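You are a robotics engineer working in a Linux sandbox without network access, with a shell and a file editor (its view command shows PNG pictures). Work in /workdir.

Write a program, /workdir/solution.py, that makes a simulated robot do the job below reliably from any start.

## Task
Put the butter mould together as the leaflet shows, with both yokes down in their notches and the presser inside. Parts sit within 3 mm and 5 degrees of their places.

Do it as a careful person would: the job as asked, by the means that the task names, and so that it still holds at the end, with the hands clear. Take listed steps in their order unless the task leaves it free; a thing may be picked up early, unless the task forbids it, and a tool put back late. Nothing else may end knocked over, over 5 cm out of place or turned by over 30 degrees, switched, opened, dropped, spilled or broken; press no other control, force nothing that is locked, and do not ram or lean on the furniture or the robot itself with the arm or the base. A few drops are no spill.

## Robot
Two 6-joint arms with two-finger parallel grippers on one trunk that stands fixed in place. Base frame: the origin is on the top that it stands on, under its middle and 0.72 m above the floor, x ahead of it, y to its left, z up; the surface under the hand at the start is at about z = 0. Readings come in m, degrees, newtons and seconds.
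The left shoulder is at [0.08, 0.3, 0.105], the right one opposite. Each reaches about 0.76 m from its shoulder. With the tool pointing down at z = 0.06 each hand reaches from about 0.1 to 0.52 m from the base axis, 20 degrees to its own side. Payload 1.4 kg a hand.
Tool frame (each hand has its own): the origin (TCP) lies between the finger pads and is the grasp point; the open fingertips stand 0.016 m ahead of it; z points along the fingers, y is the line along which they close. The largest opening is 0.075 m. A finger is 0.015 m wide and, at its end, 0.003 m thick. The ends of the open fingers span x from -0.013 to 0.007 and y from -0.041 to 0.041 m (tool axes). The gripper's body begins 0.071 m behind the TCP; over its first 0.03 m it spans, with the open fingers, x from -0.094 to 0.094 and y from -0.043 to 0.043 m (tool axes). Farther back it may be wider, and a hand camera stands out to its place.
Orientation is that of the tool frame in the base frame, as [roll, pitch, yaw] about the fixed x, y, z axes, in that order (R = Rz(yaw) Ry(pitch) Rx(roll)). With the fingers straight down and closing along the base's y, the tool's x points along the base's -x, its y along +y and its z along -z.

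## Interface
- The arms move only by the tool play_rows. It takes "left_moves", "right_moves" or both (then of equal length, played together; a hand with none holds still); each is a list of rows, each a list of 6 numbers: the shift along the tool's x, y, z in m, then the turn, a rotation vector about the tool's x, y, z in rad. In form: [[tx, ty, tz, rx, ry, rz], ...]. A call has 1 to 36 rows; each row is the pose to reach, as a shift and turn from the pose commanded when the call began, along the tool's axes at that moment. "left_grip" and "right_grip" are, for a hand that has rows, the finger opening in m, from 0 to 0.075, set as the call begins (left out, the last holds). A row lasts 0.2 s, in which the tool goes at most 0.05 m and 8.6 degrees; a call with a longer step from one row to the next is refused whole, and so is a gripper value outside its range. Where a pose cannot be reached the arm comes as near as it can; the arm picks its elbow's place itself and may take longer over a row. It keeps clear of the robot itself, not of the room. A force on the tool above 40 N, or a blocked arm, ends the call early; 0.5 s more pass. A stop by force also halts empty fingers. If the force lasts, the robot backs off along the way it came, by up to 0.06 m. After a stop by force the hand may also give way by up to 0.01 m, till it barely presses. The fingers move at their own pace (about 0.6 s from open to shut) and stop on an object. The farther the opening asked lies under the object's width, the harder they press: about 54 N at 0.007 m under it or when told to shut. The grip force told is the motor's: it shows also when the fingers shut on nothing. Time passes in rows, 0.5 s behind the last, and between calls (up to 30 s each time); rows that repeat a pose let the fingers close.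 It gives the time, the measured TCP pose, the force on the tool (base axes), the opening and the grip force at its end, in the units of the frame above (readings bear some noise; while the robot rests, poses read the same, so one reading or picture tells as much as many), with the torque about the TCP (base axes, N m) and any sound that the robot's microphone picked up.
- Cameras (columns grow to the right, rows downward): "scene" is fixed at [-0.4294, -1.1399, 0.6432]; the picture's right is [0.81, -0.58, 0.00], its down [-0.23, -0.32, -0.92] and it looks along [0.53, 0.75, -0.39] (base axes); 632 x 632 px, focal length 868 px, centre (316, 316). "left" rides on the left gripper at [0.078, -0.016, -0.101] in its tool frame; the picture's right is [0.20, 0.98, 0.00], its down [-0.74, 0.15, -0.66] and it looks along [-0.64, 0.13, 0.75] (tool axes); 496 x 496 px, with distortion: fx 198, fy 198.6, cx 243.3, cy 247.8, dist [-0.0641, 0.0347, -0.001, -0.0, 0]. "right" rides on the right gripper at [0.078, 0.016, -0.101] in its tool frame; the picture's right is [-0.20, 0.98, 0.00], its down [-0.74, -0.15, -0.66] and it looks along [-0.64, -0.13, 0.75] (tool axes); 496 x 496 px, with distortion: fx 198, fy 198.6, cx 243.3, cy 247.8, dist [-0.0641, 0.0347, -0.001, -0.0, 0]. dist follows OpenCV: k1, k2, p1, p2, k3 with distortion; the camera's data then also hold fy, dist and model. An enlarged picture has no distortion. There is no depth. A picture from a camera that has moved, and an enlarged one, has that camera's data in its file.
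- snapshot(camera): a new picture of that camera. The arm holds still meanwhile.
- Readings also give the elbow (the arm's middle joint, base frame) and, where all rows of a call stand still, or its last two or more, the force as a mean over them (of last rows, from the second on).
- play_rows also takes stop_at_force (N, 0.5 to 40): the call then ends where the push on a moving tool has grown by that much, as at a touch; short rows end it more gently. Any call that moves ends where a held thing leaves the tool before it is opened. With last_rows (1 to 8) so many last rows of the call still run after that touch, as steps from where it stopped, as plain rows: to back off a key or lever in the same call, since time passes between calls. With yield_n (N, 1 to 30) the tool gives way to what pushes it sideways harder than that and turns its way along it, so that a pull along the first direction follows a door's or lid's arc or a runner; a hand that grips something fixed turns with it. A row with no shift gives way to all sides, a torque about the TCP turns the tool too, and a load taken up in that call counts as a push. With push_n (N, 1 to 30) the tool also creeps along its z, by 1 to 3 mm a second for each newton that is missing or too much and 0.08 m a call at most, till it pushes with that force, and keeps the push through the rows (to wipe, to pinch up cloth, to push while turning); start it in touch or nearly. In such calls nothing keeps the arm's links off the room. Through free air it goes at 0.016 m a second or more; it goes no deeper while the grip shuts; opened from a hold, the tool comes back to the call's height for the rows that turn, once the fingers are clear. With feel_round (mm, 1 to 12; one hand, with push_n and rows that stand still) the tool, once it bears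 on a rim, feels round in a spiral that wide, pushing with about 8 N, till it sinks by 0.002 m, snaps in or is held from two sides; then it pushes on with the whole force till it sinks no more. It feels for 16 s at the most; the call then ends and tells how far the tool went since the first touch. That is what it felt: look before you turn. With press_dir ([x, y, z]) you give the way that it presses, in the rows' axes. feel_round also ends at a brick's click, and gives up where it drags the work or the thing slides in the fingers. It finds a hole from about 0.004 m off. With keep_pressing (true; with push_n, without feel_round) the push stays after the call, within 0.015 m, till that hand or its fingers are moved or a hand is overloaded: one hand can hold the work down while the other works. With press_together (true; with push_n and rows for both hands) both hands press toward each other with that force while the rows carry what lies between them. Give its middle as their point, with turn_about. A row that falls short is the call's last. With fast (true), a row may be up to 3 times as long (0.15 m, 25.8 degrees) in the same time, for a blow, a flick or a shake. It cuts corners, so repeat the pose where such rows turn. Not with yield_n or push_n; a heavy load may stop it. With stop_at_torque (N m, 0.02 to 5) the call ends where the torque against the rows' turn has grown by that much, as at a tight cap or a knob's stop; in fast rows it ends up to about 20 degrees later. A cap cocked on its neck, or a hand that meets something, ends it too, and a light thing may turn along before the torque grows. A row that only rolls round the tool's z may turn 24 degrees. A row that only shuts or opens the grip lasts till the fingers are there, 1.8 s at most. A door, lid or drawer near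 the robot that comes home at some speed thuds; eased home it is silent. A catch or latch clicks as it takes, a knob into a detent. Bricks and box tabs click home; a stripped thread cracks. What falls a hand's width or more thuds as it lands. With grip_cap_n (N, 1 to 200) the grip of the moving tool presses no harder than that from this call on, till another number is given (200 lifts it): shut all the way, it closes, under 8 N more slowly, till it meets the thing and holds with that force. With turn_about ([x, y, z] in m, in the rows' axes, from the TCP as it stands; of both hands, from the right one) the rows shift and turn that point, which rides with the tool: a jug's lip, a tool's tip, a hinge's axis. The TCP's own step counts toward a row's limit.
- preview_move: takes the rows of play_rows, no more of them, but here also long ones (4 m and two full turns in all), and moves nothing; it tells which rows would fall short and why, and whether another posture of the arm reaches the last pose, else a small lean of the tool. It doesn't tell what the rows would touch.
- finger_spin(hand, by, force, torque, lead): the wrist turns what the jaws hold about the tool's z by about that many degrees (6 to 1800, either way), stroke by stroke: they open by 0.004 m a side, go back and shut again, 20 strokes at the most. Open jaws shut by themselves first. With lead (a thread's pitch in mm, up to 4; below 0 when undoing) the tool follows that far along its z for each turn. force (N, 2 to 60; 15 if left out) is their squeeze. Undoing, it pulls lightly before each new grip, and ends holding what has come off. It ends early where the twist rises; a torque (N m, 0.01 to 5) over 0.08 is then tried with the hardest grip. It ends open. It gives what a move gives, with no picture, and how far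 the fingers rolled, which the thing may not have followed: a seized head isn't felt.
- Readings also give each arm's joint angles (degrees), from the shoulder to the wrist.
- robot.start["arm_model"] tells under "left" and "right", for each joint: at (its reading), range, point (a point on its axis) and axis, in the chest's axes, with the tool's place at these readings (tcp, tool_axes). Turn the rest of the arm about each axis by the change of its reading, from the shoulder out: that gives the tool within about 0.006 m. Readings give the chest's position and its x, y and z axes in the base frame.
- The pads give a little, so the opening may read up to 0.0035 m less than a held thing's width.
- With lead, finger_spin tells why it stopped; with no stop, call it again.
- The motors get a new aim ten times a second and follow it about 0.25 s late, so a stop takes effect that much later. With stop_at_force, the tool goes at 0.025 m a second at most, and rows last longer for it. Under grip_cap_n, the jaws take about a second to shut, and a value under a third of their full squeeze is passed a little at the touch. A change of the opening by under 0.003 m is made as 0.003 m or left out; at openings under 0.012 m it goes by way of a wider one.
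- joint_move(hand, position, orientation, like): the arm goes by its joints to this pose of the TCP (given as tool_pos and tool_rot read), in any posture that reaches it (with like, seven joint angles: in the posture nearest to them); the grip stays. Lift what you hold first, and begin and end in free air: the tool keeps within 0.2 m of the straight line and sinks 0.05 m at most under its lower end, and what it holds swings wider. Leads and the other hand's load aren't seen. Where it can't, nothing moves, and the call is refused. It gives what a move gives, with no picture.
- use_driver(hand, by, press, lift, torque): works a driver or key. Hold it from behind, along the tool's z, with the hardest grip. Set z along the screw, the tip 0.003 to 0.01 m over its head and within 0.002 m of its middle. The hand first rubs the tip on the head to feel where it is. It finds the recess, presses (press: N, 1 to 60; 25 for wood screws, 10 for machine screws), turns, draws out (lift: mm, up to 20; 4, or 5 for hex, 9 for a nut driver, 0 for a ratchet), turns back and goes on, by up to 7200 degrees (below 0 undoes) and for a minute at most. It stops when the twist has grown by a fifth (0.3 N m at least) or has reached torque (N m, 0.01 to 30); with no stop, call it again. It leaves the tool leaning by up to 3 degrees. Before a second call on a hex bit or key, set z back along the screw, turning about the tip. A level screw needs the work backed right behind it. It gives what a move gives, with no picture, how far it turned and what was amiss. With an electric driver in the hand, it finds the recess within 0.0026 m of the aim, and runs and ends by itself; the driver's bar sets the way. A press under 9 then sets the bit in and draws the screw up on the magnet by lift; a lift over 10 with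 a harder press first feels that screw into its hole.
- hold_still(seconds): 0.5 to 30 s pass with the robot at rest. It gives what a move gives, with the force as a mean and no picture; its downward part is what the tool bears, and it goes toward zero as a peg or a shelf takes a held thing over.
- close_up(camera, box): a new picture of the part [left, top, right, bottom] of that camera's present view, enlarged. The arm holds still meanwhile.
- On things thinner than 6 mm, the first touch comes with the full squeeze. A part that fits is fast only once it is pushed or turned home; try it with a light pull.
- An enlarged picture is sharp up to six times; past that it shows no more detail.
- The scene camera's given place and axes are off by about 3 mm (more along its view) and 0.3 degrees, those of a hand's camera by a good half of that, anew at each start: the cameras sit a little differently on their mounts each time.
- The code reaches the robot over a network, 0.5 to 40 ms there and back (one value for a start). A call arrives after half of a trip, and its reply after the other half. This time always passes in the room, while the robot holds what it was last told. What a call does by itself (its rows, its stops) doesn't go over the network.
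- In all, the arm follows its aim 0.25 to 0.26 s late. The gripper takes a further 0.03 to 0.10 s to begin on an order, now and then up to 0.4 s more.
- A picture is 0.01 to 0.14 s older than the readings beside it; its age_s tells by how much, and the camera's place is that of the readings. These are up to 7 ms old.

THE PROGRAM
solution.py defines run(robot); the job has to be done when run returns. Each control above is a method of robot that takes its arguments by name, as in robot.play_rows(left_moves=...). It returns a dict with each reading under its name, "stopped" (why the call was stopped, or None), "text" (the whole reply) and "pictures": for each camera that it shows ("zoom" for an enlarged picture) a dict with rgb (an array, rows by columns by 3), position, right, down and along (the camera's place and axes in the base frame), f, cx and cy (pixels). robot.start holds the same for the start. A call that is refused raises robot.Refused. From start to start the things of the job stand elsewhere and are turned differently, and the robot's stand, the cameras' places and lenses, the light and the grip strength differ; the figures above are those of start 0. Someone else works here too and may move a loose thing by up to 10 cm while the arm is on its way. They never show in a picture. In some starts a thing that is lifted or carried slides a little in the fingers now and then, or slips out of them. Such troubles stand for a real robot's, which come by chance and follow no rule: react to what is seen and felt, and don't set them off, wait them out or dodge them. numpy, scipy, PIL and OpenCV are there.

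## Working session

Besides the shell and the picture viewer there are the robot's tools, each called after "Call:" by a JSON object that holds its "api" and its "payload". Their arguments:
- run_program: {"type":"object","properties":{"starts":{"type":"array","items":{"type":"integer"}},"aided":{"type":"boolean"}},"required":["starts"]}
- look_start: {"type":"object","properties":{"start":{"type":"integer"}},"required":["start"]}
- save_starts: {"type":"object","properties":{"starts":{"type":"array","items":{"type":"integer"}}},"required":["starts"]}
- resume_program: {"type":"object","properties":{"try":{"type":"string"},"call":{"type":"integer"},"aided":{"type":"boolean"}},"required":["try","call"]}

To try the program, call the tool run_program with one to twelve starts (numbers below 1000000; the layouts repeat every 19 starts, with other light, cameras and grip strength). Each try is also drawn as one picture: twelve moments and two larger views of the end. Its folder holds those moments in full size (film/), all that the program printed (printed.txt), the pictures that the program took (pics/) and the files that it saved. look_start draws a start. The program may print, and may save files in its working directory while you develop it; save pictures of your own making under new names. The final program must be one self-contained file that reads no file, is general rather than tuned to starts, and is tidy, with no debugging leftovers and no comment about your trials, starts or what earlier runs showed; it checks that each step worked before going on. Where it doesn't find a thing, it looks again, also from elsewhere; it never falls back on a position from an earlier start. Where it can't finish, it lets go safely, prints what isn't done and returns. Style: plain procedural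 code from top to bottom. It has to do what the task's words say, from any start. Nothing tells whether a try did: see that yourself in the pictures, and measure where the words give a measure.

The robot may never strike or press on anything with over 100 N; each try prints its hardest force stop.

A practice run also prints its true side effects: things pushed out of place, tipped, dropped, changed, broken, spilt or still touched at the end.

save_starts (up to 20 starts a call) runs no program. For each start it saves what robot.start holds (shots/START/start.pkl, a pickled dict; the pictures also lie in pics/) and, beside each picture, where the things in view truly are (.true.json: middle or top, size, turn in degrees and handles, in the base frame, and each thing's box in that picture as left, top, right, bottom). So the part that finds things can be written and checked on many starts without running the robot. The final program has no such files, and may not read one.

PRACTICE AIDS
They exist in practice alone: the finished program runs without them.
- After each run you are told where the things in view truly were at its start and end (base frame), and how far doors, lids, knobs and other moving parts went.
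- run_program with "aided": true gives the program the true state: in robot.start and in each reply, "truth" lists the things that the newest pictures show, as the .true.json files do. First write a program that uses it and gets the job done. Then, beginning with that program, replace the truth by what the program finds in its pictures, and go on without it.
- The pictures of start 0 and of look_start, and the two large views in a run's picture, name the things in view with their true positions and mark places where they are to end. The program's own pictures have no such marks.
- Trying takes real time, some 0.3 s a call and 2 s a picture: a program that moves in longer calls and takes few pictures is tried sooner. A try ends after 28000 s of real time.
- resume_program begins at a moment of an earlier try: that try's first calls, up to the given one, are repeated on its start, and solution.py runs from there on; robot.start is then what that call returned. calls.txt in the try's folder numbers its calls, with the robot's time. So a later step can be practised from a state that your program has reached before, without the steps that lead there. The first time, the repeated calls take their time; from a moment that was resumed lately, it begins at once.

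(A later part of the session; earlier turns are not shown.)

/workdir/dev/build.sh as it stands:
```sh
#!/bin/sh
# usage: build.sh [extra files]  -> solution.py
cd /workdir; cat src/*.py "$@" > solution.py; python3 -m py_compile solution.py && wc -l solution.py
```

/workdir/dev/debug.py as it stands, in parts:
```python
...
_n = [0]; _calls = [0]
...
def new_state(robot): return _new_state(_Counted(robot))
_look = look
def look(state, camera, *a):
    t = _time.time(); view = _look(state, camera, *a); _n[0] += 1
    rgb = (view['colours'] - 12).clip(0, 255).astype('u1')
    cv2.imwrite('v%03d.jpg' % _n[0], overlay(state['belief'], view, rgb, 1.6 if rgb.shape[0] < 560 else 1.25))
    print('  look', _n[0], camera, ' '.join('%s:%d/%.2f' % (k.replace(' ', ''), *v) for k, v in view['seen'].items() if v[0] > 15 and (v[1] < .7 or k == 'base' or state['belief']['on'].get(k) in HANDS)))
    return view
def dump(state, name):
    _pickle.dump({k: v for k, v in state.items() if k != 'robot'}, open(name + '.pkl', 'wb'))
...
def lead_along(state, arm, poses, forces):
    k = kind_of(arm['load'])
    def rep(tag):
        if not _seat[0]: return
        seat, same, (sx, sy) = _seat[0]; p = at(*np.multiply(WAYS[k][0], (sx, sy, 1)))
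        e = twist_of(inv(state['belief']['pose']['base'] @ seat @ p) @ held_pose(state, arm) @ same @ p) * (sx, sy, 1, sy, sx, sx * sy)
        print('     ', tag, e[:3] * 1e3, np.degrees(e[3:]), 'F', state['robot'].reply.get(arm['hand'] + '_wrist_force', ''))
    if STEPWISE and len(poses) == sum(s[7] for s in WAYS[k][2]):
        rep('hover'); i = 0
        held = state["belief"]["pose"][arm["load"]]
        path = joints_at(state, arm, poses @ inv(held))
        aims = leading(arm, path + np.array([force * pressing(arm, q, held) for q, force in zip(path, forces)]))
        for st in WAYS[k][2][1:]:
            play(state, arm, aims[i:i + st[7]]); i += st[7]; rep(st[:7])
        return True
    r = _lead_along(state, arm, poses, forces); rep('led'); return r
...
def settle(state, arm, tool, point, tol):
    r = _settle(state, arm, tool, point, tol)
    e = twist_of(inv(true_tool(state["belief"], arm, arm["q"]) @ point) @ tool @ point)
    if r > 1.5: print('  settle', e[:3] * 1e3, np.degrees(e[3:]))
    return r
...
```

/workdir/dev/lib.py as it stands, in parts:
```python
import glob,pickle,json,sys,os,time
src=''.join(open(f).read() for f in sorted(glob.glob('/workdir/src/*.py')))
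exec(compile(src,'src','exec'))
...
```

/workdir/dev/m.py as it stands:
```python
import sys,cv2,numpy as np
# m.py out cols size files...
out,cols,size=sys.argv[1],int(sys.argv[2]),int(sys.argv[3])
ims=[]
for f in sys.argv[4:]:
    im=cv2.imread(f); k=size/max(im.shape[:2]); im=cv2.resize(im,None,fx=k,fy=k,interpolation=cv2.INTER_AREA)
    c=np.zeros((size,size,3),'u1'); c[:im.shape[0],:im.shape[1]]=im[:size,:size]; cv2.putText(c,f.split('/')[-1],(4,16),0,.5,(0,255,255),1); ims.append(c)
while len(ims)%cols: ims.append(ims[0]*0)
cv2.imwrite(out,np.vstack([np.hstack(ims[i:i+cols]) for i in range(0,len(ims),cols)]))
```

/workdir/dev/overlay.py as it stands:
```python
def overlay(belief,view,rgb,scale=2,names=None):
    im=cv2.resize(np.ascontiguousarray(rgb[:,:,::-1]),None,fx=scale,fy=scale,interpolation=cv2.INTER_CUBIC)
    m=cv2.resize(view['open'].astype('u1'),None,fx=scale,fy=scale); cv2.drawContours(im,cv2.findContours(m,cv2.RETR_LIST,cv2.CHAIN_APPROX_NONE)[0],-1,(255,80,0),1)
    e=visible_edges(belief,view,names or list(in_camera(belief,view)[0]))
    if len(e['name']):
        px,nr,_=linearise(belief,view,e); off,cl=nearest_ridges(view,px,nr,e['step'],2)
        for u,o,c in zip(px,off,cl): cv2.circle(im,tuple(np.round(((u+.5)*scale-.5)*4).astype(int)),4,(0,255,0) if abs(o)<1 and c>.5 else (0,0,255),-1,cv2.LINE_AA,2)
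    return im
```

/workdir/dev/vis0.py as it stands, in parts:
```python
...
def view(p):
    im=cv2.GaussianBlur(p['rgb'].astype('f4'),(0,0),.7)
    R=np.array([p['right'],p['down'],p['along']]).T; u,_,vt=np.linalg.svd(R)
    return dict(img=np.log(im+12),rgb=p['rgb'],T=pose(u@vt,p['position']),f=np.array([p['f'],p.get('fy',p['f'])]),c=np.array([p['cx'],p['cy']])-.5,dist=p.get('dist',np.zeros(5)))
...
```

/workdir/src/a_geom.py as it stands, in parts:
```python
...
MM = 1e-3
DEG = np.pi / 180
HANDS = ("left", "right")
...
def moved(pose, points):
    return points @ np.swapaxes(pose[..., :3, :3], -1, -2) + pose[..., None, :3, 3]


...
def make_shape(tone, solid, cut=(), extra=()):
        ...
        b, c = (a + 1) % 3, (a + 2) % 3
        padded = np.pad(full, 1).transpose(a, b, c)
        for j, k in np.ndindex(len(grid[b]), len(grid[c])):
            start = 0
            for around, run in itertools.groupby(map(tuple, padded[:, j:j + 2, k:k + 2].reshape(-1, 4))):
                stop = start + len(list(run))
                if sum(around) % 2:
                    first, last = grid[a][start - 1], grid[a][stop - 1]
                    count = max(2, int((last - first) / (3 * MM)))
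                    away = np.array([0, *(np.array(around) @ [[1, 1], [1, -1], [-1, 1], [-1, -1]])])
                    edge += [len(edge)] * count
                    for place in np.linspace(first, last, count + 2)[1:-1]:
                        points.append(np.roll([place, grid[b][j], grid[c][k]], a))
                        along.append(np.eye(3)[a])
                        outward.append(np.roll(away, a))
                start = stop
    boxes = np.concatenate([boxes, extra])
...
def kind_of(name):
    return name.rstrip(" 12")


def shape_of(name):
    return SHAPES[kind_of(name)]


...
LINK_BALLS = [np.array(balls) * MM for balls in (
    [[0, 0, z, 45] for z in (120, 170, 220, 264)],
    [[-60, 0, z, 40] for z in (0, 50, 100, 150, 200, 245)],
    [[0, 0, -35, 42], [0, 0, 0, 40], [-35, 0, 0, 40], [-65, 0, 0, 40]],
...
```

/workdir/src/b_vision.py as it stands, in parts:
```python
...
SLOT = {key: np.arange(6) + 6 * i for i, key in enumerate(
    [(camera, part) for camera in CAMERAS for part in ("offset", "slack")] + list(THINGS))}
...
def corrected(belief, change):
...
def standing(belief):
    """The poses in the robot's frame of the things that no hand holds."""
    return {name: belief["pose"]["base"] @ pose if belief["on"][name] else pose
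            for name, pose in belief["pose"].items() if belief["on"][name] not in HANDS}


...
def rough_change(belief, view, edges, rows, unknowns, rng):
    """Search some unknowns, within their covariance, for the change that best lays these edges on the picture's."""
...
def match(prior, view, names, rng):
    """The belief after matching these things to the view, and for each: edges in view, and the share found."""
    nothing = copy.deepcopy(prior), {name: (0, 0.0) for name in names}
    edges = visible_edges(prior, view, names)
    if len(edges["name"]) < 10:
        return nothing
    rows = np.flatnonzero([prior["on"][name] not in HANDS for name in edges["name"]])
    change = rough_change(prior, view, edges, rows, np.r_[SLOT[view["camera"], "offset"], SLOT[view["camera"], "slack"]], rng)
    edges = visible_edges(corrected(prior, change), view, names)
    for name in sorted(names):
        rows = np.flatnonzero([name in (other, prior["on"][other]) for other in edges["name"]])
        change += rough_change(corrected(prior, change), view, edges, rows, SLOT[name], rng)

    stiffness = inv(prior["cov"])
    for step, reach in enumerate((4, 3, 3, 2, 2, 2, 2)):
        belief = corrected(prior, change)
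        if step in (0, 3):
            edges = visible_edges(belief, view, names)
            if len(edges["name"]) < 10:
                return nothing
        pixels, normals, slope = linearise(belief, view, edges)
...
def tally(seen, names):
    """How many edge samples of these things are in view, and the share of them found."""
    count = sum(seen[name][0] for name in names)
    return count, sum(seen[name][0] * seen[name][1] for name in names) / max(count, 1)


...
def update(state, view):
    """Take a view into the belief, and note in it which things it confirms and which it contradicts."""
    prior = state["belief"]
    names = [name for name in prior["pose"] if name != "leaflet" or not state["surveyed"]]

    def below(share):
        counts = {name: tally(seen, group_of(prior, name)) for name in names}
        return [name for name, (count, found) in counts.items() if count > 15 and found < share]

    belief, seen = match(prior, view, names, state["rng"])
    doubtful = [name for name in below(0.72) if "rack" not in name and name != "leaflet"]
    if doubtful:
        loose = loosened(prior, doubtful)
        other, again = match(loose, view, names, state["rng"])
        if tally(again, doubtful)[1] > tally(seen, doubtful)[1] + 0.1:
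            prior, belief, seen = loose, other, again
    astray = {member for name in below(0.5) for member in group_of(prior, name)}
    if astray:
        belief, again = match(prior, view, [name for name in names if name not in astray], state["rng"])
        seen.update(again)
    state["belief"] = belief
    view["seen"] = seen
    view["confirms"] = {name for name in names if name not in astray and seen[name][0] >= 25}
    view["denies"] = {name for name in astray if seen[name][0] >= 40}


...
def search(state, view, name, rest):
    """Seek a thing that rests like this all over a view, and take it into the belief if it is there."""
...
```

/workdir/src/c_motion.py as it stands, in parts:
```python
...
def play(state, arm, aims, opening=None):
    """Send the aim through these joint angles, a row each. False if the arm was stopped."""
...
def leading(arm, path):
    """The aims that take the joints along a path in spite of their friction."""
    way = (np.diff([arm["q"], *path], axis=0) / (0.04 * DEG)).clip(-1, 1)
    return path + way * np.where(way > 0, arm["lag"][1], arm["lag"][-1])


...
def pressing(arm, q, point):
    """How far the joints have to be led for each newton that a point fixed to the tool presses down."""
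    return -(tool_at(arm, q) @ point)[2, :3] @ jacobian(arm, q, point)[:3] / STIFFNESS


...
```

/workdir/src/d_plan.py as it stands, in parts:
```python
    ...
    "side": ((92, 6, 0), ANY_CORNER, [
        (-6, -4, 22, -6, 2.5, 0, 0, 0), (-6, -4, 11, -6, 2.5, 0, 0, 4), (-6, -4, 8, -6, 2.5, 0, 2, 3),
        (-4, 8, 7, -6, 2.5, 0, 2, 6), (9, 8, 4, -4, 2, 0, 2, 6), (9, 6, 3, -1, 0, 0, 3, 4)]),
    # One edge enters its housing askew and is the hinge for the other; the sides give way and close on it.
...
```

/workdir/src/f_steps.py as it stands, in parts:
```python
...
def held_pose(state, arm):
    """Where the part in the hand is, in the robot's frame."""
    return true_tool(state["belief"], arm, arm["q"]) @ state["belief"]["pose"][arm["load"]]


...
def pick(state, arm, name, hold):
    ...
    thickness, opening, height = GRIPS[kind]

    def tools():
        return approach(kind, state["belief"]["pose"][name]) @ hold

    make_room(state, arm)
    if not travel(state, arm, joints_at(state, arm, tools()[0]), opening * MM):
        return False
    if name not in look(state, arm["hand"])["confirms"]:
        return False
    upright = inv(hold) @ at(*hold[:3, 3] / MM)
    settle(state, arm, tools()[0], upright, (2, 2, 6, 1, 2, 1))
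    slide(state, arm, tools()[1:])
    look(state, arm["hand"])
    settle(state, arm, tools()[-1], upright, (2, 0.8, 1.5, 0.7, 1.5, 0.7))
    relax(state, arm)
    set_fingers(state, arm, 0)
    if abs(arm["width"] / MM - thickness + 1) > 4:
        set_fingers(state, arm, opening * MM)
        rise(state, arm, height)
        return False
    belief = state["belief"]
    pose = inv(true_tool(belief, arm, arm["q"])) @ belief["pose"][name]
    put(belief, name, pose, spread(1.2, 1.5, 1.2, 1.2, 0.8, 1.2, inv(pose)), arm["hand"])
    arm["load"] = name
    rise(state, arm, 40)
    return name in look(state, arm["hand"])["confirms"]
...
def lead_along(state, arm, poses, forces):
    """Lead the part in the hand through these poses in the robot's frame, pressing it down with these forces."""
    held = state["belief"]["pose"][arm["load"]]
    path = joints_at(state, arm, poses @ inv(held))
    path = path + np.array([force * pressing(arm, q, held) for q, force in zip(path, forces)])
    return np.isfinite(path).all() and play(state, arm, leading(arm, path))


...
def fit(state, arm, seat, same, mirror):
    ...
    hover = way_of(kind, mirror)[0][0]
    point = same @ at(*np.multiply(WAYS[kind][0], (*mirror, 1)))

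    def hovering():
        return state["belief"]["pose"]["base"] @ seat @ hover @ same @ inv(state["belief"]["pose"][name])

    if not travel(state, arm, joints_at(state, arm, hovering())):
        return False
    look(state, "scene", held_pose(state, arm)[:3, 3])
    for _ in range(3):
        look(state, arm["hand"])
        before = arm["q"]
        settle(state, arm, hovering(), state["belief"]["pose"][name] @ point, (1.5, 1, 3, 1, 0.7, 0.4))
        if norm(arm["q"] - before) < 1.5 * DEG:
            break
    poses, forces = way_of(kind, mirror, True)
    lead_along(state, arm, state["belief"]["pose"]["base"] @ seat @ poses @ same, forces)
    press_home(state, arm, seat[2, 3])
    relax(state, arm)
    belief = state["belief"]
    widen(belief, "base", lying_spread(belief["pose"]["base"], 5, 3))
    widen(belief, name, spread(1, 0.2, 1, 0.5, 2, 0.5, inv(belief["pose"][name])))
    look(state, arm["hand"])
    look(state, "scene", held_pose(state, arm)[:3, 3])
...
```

```bash
cd /workdir && grep -v "^  look.*[a-z] $" runs/010_start1/printed.txt | cut -c1-150 | sed -n 7,120p
```

```text
  look 8 left base:418/0.99
  look 9 left base:258/0.99
  look 10 left base:352/1.00 side1:138/0.93
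 fit call 30 left (1, 1) [ -6.5   5.7 104.2  61.7  -1.   -3.8]
  look 11 scene base:563/0.94 side1:188/0.92
  look 12 left base:303/0.96 side1:125/0.92
      hover [-6.1 -3.  22.5] [-5.7  2.2  0.1] F [0.3, 0.5, -0.7]
      (-6, -4, 11, -6, 2.5, 0, 0) [-7.  -2.4  8.8] [-5.3  3.1  0.1] F [1.4, -1.1, 5.6]
      (-6, -4, 8, -6, 2.5, 0, 2) [-7.9 -1.3  5.4] [-5.1  3.3  0. ] F [0.1, -0.5, 6.5]
      (-4, 8, 7, -6, 2.5, 0, 2) [-6.   2.6  4.2] [-6.7  3.  -0. ] F [4.4, -2.4, 2.1]
      (9, 8, 4, -4, 2, 0, 2) [-6.7  2.7 -3.4] [-5.2  5.1  0. ] F [-5.7, 1.8, 1.0]
      (9, 6, 3, -1, 0, 0, 3) [-5.5  2.  -1.6] [-2.5  3.3  0. ] F [0.1, 0.1, 11.9]
      led [-2.1  1.6  4.8] [-0.4 -1.1 -0. ] F [5.3, -2.1, 10.0]
  look 13 left base:267/1.00 side1:88/0.76
  look 14 scene base:515/0.96 side1:122/0.89
side 1 fit [-3.8  0.5  5.2] [-1.3  2.9 -0.2]
  base moved [ 0.1 -0. ] 0.1 False
 fit call 46 left (1, 1) [-32.1  25.1  82.   64.5  -3.4 -29.6]
  look 15 scene base:525/0.93 side1:158/0.88
  look 16 left base:289/1.00 side1:125/0.90
      hover [-6.8 -3.8 19.6] [-5.6  2.7  0.2] F [2.6, -2.5, -0.5]
      (-6, -4, 11, -6, 2.5, 0, 0) [-6.7 -4.4  8.6] [-5.6  2.7  0.1] F [-0.6, 0.4, 2.2]
      (-6, -4, 8, -6, 2.5, 0, 2) [-6.3 -3.6  7.9] [-5.5  2.6  0.1] F [-0.3, -0.5, 7.2]
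      (-4, 8, 7, -6, 2.5, 0, 2) [-5.8  1.1  4.7] [-6.6  2.6 -0.3] F [2.5, -2.4, 0.3]
      (9, 8, 4, -4, 2, 0, 2) [-0.   2.9 -1.3] [-4.6  3.7 -0.5] F [-5.0, 2.0, 0.1]
      (9, 6, 3, -1, 0, 0, 3) [ 0.6  3.3 -1.5] [-1.1  1.6 -0.4] F [-1.6, -1.8, 6.0]
      led [-0.3  1.5 -0.9] [-0.3  0.  -0.6] F [4.4, -2.2, 8.8]
  look 17 left base:294/1.00 side1:80/0.89
  look 18 scene base:498/0.95 side1:118/0.94
side 1 fit [0.1 0.2 0.1] [-1.1 -0.1 -0.1]
  base moved [0.3 2.6] -0.3 True
  look 19 left base:329/1.00
  look 20 scene base:515/0.96
side 1 is at [ 0.1 -0.1 -0.3] [-0.5  0.1  0. ]
take side 2 left [ 0.  0. 52.] [ 0.3  0.  -1. ]
  look 21 left base:334/0.97
  look 22 left base:214/0.99
  look 23 left base:247/0.99 side2:131/0.91
stand side 2 1.1737551196442233 [200. -78.]
  look 24 left base:121/0.98 side2:131/0.96
  look 25 left base:156/0.90
take side 2 right [ 0.  0. 52.] [-0.3  0.  -1. ]
  look 26 right base:493/0.95
  look 27 right base:371/0.99
  look 28 right base:476/0.97 side2:135/0.90
 fit call 97 right (1, 1) [ 57.3  -7.  117.5  55.8 -12.2 -38.4]
  look 29 scene base:307/0.81 side2:161/0.70
  look 30 right base:137/1.00 side2:127/0.63
      hover [-5.9 -3.4 19.9] [-5.5  2.2  0.1] F [-0.5, 0.0, -2.2]
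      (-6, -4, 11, -6, 2.5, 0, 0) [-1.6 -0.6  4.2] [-5.   1.6  0.1] F [0.6, 1.8, -0.5]
      (-6, -4, 8, -6, 2.5, 0, 2) [-1.   1.   2.1] [-4.8  1.5  0.3] F [-2.7, -1.2, 2.4]
      (-4, 8, 7, -6, 2.5, 0, 2) [-1.7  1.9  0.4] [-7.   1.5  0.2] F [3.5, 5.2, 0.1]
      (9, 8, 4, -4, 2, 0, 2) [ 1.9  0.8 -1.8] [-5.6  2.5 -0.2] F [5.6, 1.9, 4.7]
      (9, 6, 3, -1, 0, 0, 3) [ 3.4  1.7 -2.4] [-1.8  0.6 -0.5] F [-3.1, -4.1, 0.6]
      led [ 2.5  3.4 -2.8] [ 0.3 -0.  -0.6] F [-5.1, -3.5, 6.1]
  look 31 right base:164/0.75 side2:82/0.77
  look 32 scene base:201/0.76 side2:86/0.67
side 2 fit [ 0.8  0.3 -0.1] [ 0.1  0.  -0.1]
  base moved [-0.4 -3.6] -1.0 True
  look 33 right base:192/0.84
  look 34 scene base:287/0.87
side 2 is at [ 0.3 -0.1 -0.5] [-0.1  0.   0.1]
take end 2 right [ 0.  0. 54.] [ 0.3  0.  -1. ]
  look 35 right base:131/0.98
  look 36 right base:71/1.00
  look 37 right base:112/0.99 end2:52/0.79
 fit call 127 right (-1, 1) [ 12.9  -6.  115.1  53.1   2.8  15.4]
  look 38 scene base:340/0.86 end2:62/0.89
  look 39 right base:430/0.77 end2:54/0.61
  look 40 right base:417/0.78 end2:53/0.60
      hover [-4.6  4.7 86.7] [-0.4  0.3 45.2] F 
      (-4, 5, 63, 0, 0, 45, 0) [-2.9  4.6 59.9] [ 0.  -0.7 45.4] F [3.8, 5.2, 2.1]
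      (2, 5, 63, 0, 0, 45, 0) [ 1.9  2.3 60.6] [ 0.3 -0.  45.2] F [3.9, 5.6, 2.3]
      (2, 3, 63, 0, 0, 30, 0) [ 1.   2.9 64.9] [ 0.2  0.  31.1] F [-0.5, -0.9, -1.2]
      (2, 1, 63, 0, 0, 20, 0) [ 1.5  2.  61.8] [ 0.2 -0.4 21. ] F [4.2, 3.9, 1.9]
      (2, 0, 63, 0, 0, -3, 0) [ 1.3  1.3 60.4] [ 0.6  0.1 -2.4] F [4.9, 5.5, 2.8]
      (-1, 0, 63, 0, 0, 0, 0) [-0.2 -0.  60.9] [ 0.6 -0.6  0. ] F [-3.8, -5.9, -3.4]
      (0, 0, 45, 0, 0, 0, 0) [ 0.3 -0.5 43.5] [ 0.4 -0.4  0.3] F [4.2, 5.2, 2.1]
      led [-2.1 -0.1 19.7] [0.4 0.1 0.4] F [1.4, 2.5, 2.0]
      led [-4.4  0.8  2.5] [0.2 0.  0.1] F [-0.2, -0.6, 2.8]
      led [-3.6  0.2 -0.4] [-0.1 -0.4  0.4] F [1.6, 2.6, 7.6]
  look 41 right base:227/0.86
  look 42 scene base:315/0.86 siderack:30/0.47
end 2 fit [ 1.9 -0.3 -0.1] [ 0.   0.2 -0.3]
  base moved [-0.2 -0.3] 0.0 True
  look 43 right base:303/0.90
  look 44 scene base:343/0.85 siderack:36/0.50
end 2 is at [-0.   0.3  0.9] [-0.5 -0.1 -0. ]
take end 1 right [ 0.  0. 54.] [ 0.1  0.  -1. ]
  look 45 right base:223/0.97
  look 46 right base:146/0.97
  look 47 right base:192/0.97 end1:50/0.84
stand end 1 2.069876765694204 [180. -26.]
  look 48 right base:253/0.67 end1:52/0.96
  look 49 right base:268/0.77 siderack:47/0.62
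take end 1 left [ 0.  0. 54.] [-0.4  0.  -0.9]
  look 50 left base:105/0.95
  look 51 left base:80/0.96 side2:55/0.64
  look 52 left base:92/0.95 end1:53/0.81
 fit call 185 left (1, 1) [-69.5   5.4 107.1  42.    4.3  11.4]
  look 53 scene base:311/0.93 end1:86/0.53
  look 54 left base:182/0.85 end1:68/0.75
  settle [ 2.8  2.3 17.4] [-3.2  7.3  0. ]
  look 55 left base:216/0.78 end1:74/0.73
  settle [1.7 1.  9.8] [-1.8  4.5  0.1]
  look 56 left base:205/0.78 end1:74/0.78
  settle [6.1 0.9 9.3] [-1.5  3.4 -0. ]
      hover [-7.5  0.6 78.4] [ 2.8 -2.6 45. ] F [-1.9, 1.1, -0.1]
numpy/linalg/_linalg.py:2431: RuntimeWarning: invalid v
  r = _umath_linalg.det(a, signature=signature)
Traceback (most recent call last):
```

```bash
cd /workdir && d=runs/010_start1; python3 dev/m.py dev/a.png 3 560 $d/v052.jpg $d/v053.jpg $d/v054.jpg $d/v056.jpg $d/v029.jpg $d/v039.jpg; grep -n "" $d/calls.txt | sed -n 178,190p | cut -c1-200
```

```text
178:178 290.7 s close_up
179:179 292.6 s play_rows
180:180 293.9 s play_rows
181:181 295.2 s play_rows
182:182 296.3 s play_rows
183:183 297.8 s play_rows
184:184 299.8 s play_rows
185:185 299.8 s close_up
186:186 304.3 s play_rows
187:187 304.3 s close_up
188:188 305.1 s close_up
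189:189 307.2 s play_rows
190:190 308.5 s play_rows
```

View /workdir/dev/a.png

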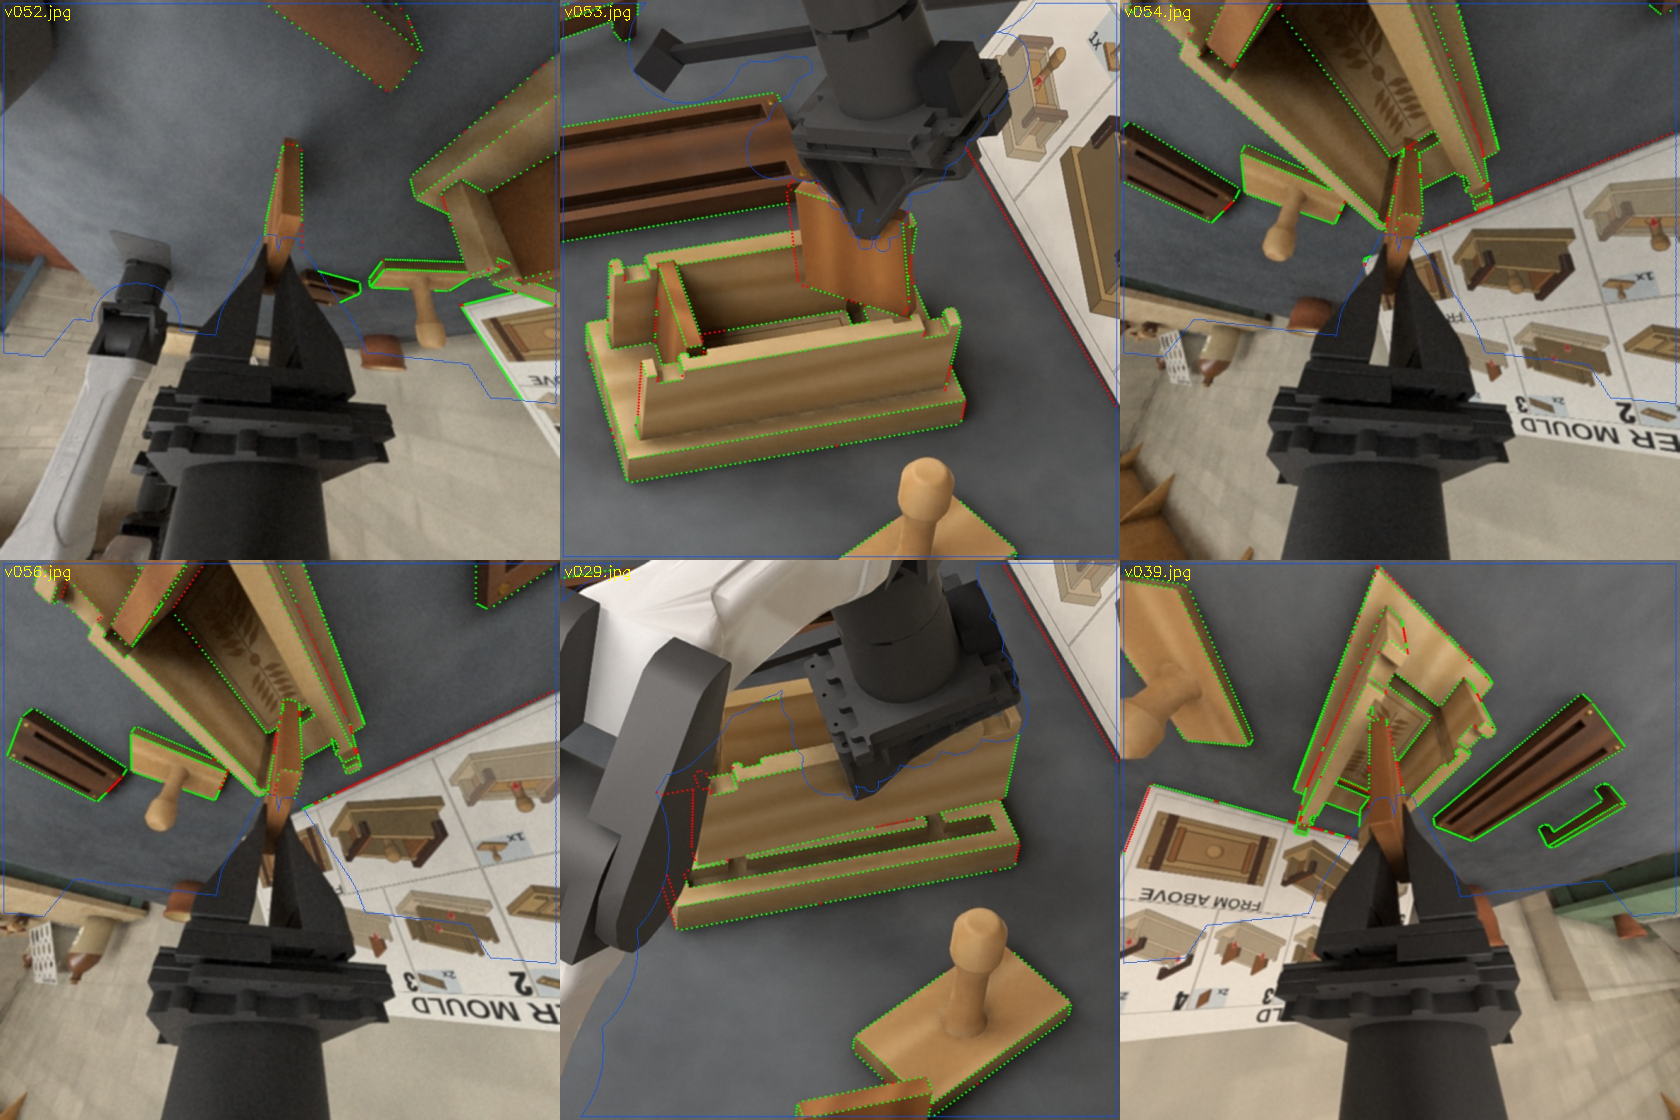

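```bash
cd /workdir && cat > dev/ed.py <<'EOF'
import glob
def sub(a,b):
    fs=[f for f in glob.glob('/workdir/src/*.py') if a in open(f).read()]
    assert len(fs)==1,(len(fs),a[:80]); s=open(fs[0]).read(); assert s.count(a)==1,(s.count(a),a[:80]); open(fs[0],'w').write(s.replace(a,b))
def redef(name,new):
    import re
    fs=[f for f in glob.glob('/workdir/src/*.py') if ('\ndef %s('%name) in open(f).read()]; assert len(fs)==1,name
    s=open(fs[0]).read(); i=s.index('\ndef %s('%name)+1; m=re.search(r'\n\n\n(?=\S)',s[i:]); j=i+m.start()+1 if m else len(s)
    if not new.strip(): j+=2
    open(fs[0],'w').write(s[:i]+(new.strip('\n')+'\n' if new.strip() else '')+s[j:])
EOF
python3 - <<'EOF'
import sys; sys.path.insert(0,'/workdir/dev')
from ed import *
sub('count = max(2, int((last - first) / (3 * MM)))','count = max(min(7, int((last - first) / MM)), int((last - first) / (4 * MM)))')
sub('''    look(state, "scene", held_pose(state, arm)[:3, 3])
    for _ in range(3):
        look(state, arm["hand"])
        before = arm["q"]
        settle(state, arm, hovering(), state["belief"]["pose"][name] @ point, (1.5, 1, 3, 1, 0.7, 0.4))
        if norm(arm["q"] - before) < 1.5 * DEG:
            break
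''','''    look(state, arm["hand"])
    look(state, "scene", held_pose(state, arm)[:3, 3])
    for _ in range(3):
        before = arm["q"]
        error = settle(state, arm, hovering(), state["belief"]["pose"][name] @ point, (1.5, 1, 3, 1, 0.7, 0.4))
        if norm(arm["q"] - before) < 1.5 * DEG:
            break
        look(state, arm["hand"])
    if error > 3:
        return False
''')
sub('''    path = path + np.array([force * pressing(arm, q, held) for q, force in zip(path, forces)])
    return np.isfinite(path).all() and play(state, arm, leading(arm, path))''','''    if not np.isfinite(path).all():
        return False
    return play(state, arm, leading(arm, path + [force * pressing(arm, q, held) for q, force in zip(path, forces)]))''')
sub('''        (-6, -4, 22, -6, 2.5, 0, 0, 0), (-6, -4, 11, -6, 2.5, 0, 0, 4), (-6, -4, 8, -6, 2.5, 0, 2, 3),
        (-4, 8, 7, -6, 2.5, 0, 2, 6), (9, 8, 4, -4, 2, 0, 2, 6), (9, 6, 3, -1, 0, 0, 3, 4)]),''','''        (-5, -4, 22, -6, 2.5, 0, 0, 0), (-5, -4, 11, -6, 2.5, 0, 0, 4), (-5, -4, 8, -6, 2.5, 0, 2, 3),
        (-4, 9, 7, -6, 2.5, 0, 2, 6), (-2, 7, 4, -1, 2.5, 0, 1.5, 5), (13, 2, 4, 0, 2, 0, 0.5, 7),
        (11, 1, 2, 0, 0, 0, 2, 4)]),''')
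sub('''    rows = np.flatnonzero([prior["on"][name] not in HANDS for name in edges["name"]])
''','''    rows = np.flatnonzero([prior["on"][name] not in HANDS for name in edges["name"]])
''')
sub('''        change += rough_change(corrected(prior, change), view, edges, rows, SLOT[name], rng)
''','''        on = prior["on"][name]
        unknowns = np.r_[SLOT[name], SLOT[on, "slack"]] if on in HANDS and on != view["camera"] else SLOT[name]
        change += rough_change(corrected(prior, change), view, edges, rows, unknowns, rng)
''')
sub('''        if tally(again, doubtful)[1] > tally(seen, doubtful)[1] + 0.1:
''','''        if tally(again, doubtful)[1] > max(tally(seen, doubtful)[1] + 0.12, 0.65):
''')
sub('''    [[0, 0, z, 45] for z in (120, 170, 220, 264)],
    [[-60, 0, z, 40] for z in (0, 50, 100, 150, 200, 245)],''','''    [[0, 0, z, 45] for z in (120, 155, 190, 225, 264)],
    [[-40, 0, 0, 50]] + [[-60, 0, z, 40] for z in (35, 70, 105, 140, 175, 210, 245)],''')
p='/workdir/dev/debug.py'; s=open(p).read()
s=s.replace('''_look = look
''','''_update = update
def update(state, view):
    _pickle.dump(({k: v for k, v in state.items() if k in ('belief', 'rng', 'surveyed', 'arms')}, view['camera'], _calls[0], state['robot'].truth), open('u%03d.pkl' % (_n[0] + 1), 'wb'))
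    return _update(state, view)
_KIND = (('base', 'base'), ('side', 'side'), (' end', 'end'), ('yoke', 'yoke'), ('press', 'presser'))
def truth_errors(state):
    b = state['belief']; P = standing(b); out = []
    for a in state['arms'].values():
        if a['load']: P[a['load']] = held_pose(state, a)
    for t in state['robot'].truth or []:
        k = [k for key, k in _KIND if key in t['name']]
        if not k: continue
        c = [(moved(T, shape_of(n)['bounds'].mean(1)[None])[0] - t['centre'], n) for n, T in P.items() if kind_of(n) == k[0]]
        if c:
            e, n = min(c, key=lambda x: norm(x[0]))
            if norm(e) > .0035: out.append('%s%s' % (n.replace(' ', ''), (e * 1e3).round().astype(int)))
    return ' ERR ' + ' '.join(out) if out else ''
_look = look
''').replace("in HANDS)))\n","in HANDS)), truth_errors(state) if state['surveyed'] else '')\n").replace("        aims = leading(arm, path + np","        if not np.isfinite(path).all(): return False\n        aims = leading(arm, path + np")
open(p,'w').write(s)
EOF
dev/build.sh dev/debug.py; df -h /workdir | tail -1
```

```text
1526 solution.py
/dev/vda        252G  2.0G   80G   3% /
```

Call:
{"api": "run_program", "payload": {"starts": [2,4], "aided": true}}

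```text
start 2: the program ran to its end; ended at 354 s after 214 calls; force stops 0; side effects: none; picture: runs/011_start2/film.png
truly, at the start (base frame, m): carved mould base middle [0.299, -0.201, 0.011], turned -135.0 degrees; mould side middle [0.345, 0.118, 0.046], turned 0.0 degrees; mould end middle [0.325, -0.334, 0.046], turned -90.0 degrees; mould yoke middle [0.168, 0.181, 0.019], turned 124.0 degrees; mould side middle [0.345, 0.062, 0.046], turned 0.0 degrees; mould end middle [0.325, -0.386, 0.046], turned -90.0 degrees; mould yoke middle [0.349, -0.02, 0.019], turned -122.0 degrees; butter presser middle [0.303, -0.484, 0.05], turned -167.0 degrees; leaflet middle [0.58, -0.271, 0.133], turned -84.0 degrees; cream crock middle [0.685, 0.35, 0.075], turned -90.0 degrees; butter crock middle [0.695, -0.61, 0.045], turned -90.0 degrees
truly, at the end (base frame, m): carved mould base middle [0.26, -0.154, 0.011], turned -107.0 degrees; mould side middle [0.294, -0.164, 0.05], turned -107.0 degrees; mould end middle [0.224, -0.052, 0.038], turned -30.0 degrees; mould yoke middle [0.168, 0.181, 0.019], turned 124.0 degrees; mould side middle [0.222, -0.143, 0.05], turned 73.0 degrees; mould end middle [0.325, -0.386, 0.046], turned -90.0 degrees; mould yoke middle [0.349, -0.02, 0.019], turned -122.0 degrees; butter presser middle [0.303, -0.484, 0.05], turned -167.0 degrees; leaflet middle [0.58, -0.271, 0.133], turned -84.0 degrees
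-3] end2[-8 -2 -1] presser[-10  -1   0]
end 1 fit [  7.8   6.  -10.6] [-1.7  0.4 -0. ]
  base moved [-0.  0.] -0.0 False
 fit call 180 right (1, 1) [30.4  9.3 84.5 78.8 22.2 76. ]
  look 50 right base:192/0.09 side1:244/0.20 side2:139/0.20 end1:45/0.38  ERR base[ 32 -45   0] side2[-26  -5   0] end1[ -2  -4 -12] side2[ 33 -23  -3] end2[-9 -2 -1] presser[-10  -1   0]
  look 51 scene base:255/0.06 side1:136/0.03 side2:186/0.11 end1:67/0.10  ERR base[ 32 -45   0] side2[-26  -5   0] end1[ -3  -4 -11] side2[ 33 -23  -3] end2[-8 -2 -1] presser[-10  -1   0]
      hover [-4.5  5.3 85.6] [ 0.2 -0.3 45.3] F [-0.1, -0.4, -0.2]
      (-4, 5, 63, 0, 0, 45, 0) [-3.8  5.6 65.3] [ 0.1 -0.2 45. ] F [1.1, 0.8, 1.6]
      (2, 5, 63, 0, 0, 45, 0) [ 1.1  6.7 63.6] [ 0.4  0.1 45.2] F [-3.6, -0.4, -1.6]
      (2, 3, 63, 0, 0, 30, 0) [ 2.5  3.3 63.9] [ 0.2 -0.2 30.7] F [-2.6, -2.3, -2.7]
      (2, 1, 63, 0, 0, 20, 0) [ 2.3  1.  64.5] [ 0.1 -0.3 20.6] F [-3.2, -3.1, -2.9]
      (2, 0, 63, 0, 0, -3, 0) [ 2.4  1.  64.2] [-0.  -0.2 -2.2] F [-3.1, -3.6, -3.0]
      (-1, 0, 63, 0, 0, 0, 0) [-0.5  1.  61.9] [-0.1  0.  -0.1] F [4.0, 1.8, 1.3]
      (0, 0, 45, 0, 0, 0, 0) [ 1.1  0.1 42.6] [-0.2  0.   0. ] F [1.2, 2.4, 1.2]
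      led [ 4.4  6.3 24.1] [ 1.5 -0.7 -0.1] F [0.6, -0.1, 1.3]
      led [4.7 8.9 3.9] [ 0.8 -0.  -0.2] F [0.5, 0.1, 1.0]
      led [  3.7   3.7 -13.2] [-1.5  0.4 -0.4] F [4.3, 1.7, 1.2]
  look 52 right base:103/0.22 side1:139/0.29 side2:124/0.10  ERR base[ 33 -45   0] side2[-25  -6   0] end1[ -4  -6 -10] side2[ 34 -23  -3] end2[-8 -2 -1] presser[-10  -1   0]
  look 53 scene base:203/0.06 side1:132/0.17 side2:139/0.02  ERR base[ 33 -45   0] side2[-25  -6   0] end1[ -4  -6 -10] side2[ 34 -23  -3] end2[-8 -2 -1] presser[-10  -1   0]
end 1 fit [  6.2   4.4 -10.7] [-1.4  0.2 -0.8]
  base moved [-0. -0.] -0.0 False
stand end 1 1.0721892746315798 [240. -26.]
  look 54 right base:64/0.08 side2:108/0.19 end1:41/0.56 yoke1:120/0.60  ERR base[ 33 -45   0] side2[-30  -5   0] end1[ -1   3 -11] side2[ 43 -26   0] end2[-9 -2 -1] yoke1[-3 -2  0] presser[-10  -1   0]
  look 55 right base:55/0.22 side2:105/0.21 end1:123/0.29  ERR base[ 33 -45   0] side2[-29  -5   0] end1[19 35 -1] yoke2[-1  3  0] side2[ 43 -26   0] end2[-9 -2 -1] presser[-10  -1   0]
take end 1 right [ 0.  0. 54.] [ 0.1  0.  -1. ]
  look 56 right base:77/0.13 side2:102/0.16 end1:118/0.38  ERR base[ 33 -45   0] side2[-29  -5   0] end1[19 36 -1] yoke2[-1  3  0] side2[ 43 -26   0] end2[-9 -2 -1] presser[-11  -1   0]
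failed

start 4: the program ran to its end; ended at 457 s after 274 calls; force stops 0; side effects: none; picture: runs/011_start4/film.png
truly, at the start (base frame, m): carved mould base middle [0.34, -0.151, 0.011], turned -122.0 degrees; mould side middle [0.295, 0.068, 0.046], turned 0.0 degrees; mould end middle [0.275, -0.384, 0.046], turned -90.0 degrees; mould yoke middle [0.274, 0.156, 0.019], turned 98.0 degrees; mould side middle [0.295, 0.012, 0.046], turned 0.0 degrees; mould end middle [0.275, -0.436, 0.046], turned -90.0 degrees; mould yoke middle [0.265, 0.275, 0.019], turned 53.0 degrees; butter presser middle [0.431, -0.403, 0.05], turned 112.0 degrees; leaflet middle [0.62, -0.19, 0.133], turned -94.0 degrees; cream crock middle [0.635, 0.3, 0.075], turned -90.0 degrees; butter crock middle [0.645, -0.66, 0.045], turned -90.0 degrees
truly, at the end (base frame, m): carved mould base middle [0.34, -0.15, 0.011], turned -123.0 degrees; mould side middle [0.369, -0.171, 0.05], turned -123.0 degrees; mould end middle [0.373, -0.1, 0.05], turned -123.0 degrees; mould yoke middle [0.382, -0.086, 0.076], turned 57.0 degrees; mould side middle [0.309, -0.131, 0.05], turned 57.0 degrees; mould end middle [0.306, -0.2, 0.05], turned -123.0 degrees; mould yoke middle [0.297, -0.216, 0.076], turned -123.0 degrees; butter presser middle [0.339, -0.152, 0.072], turned 57.0 degrees
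ook 70 right base:237/0.68  ERR base[-3 -5  0] side1[-3 -5 -1] end1[-3 -5  0] yoke1[-2 -5  0] side2[-3 -5 -1] yoke2[-3 -5 -1] presser[-3 -5  0]
  look 71 scene base:211/0.90  ERR base[-2 -4  0] side1[-2 -4 -1] end1[-2 -4  0] yoke1[-2 -4  0] side2[-2 -4 -1] yoke2[-2 -4  0] presser[-3 -5  0]
yoke 2 is at [ 0.  -0.1  0.4] [-0.3 -0.1 -0.2]
take presser right [ 0.  0. 86.] [-0.   0.3 -1. ]
  look 72 right base:170/0.48  ERR base[-2 -4  0] side1[-2 -4 -1] end1[-2 -4  0] yoke1[-2 -5  0] side2[-2 -4 -1] yoke2[-2 -4  0] presser[-3 -5  0]
  look 73 right base:150/0.57  ERR base[-2 -4  0] side1[-2 -5 -1] end1[-2 -4  0] yoke1[-2 -5  0] side2[-2 -4 -1] yoke2[-2 -4  0] presser[-3 -5  0]
  look 74 right presser:116/0.99 base:177/0.60  ERR base[-2 -4  0] side1[-2 -5 -1] end1[-2 -4  0] yoke1[-2 -5  0] side2[-2 -4 -1] yoke2[-2 -4  0] presser[-3 -5 -1]
 fit call 251 right (-1, 1) [-17.4  21.9  78.3  68.9 -14.4 -44.2]
  look 75 right presser:115/0.83 base:153/0.79  ERR base[-2 -4  0] side1[-2 -4 -1] end1[-2 -4 -1] yoke1[-2 -4  0] side2[-3 -4 -1] yoke2[-2 -4  0] presser[-2 -4 -1]
  look 76 scene presser:121/0.69 base:211/0.96  ERR base[-2 -4  0] side1[-2 -4 -1] end1[-1 -4 -1] yoke1[-2 -4  0] side2[-2 -4 -1] yoke2[-2 -4  0] presser[-2 -5  0]
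      hover [-6.2 -5.1 79.2] [-8.8  4.9  0.4] F [-0.3, 0.3, -0.7]
      (-6, -6, 61, -9, 5, 0, 1) [-2.3 -3.3 60.8] [-8.5  4.1  0.4] F [2.3, 2.3, 1.0]
      (3, 3, 60, -9, 5, 0, 1) [ 0.7  2.2 59.2] [-8.9  5.3  0.6] F [5.4, 2.1, 0.7]
      (2, 2, 54, 0, 0, 0, 1) [ 1.7  1.8 51.5] [-0.2 -0.1  0. ] F [-4.5, -2.1, -3.5]
      (0, 0, 44, 0, 0, 0, 0) [-0.5  0.1 45.8] [-0.2  0.1 -0.3] F [-0.2, 1.1, 1.6]
      led [ 0.7 -0.1 25.7] [-0.  -0.3 -0.2] F [0.3, 1.3, 0.6]
      led [1.8 0.6 4.7] [ 0.1 -0.5 -0.2] F [-0.2, 0.4, 0.5]
      led [2.  2.6 0.3] [ 0.4 -0.2 -0.4] F [-1.3, 0.0, 5.2]
  look 77 right presser:25/0.84 base:140/0.90  ERR base[-3 -5  0] side1[-2 -4 -1] end1[-2 -4 -1] yoke1[-1 -4  0] side2[-2 -4 -1] yoke2[-3 -4  0] presser[-2 -3  0]
  look 78 scene presser:19/1.00 base:202/0.94  ERR base[-2 -4  0] side1[-1 -3 -1] end1[-1 -4 -1] yoke1[-1 -3  0] side2[-2 -3 -1] yoke2[-2 -3  0] presser[-2 -3  0]
presser fit [ 1.3 -0.5  0. ] [ 0.2 -0.1  0. ]
  base moved [-0.1 -0. ] 0.0 True
  look 79 right base:134/0.87  ERR base[-2 -4  0] side1[-2 -4 -1] end1[-1 -4 -1] side2[-2 -3 -1] yoke2[-3 -3  0]
  look 80 scene base:194/0.96  ERR base[-2 -4  0] side1[-1 -4 -1] end1[-1 -4 -1] side2[-2 -3 -1] yoke2[-2 -3  0]
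presser is at [ 0.3 -0.2 -0.7] [ 0.5 -0.2 -0.2]
```

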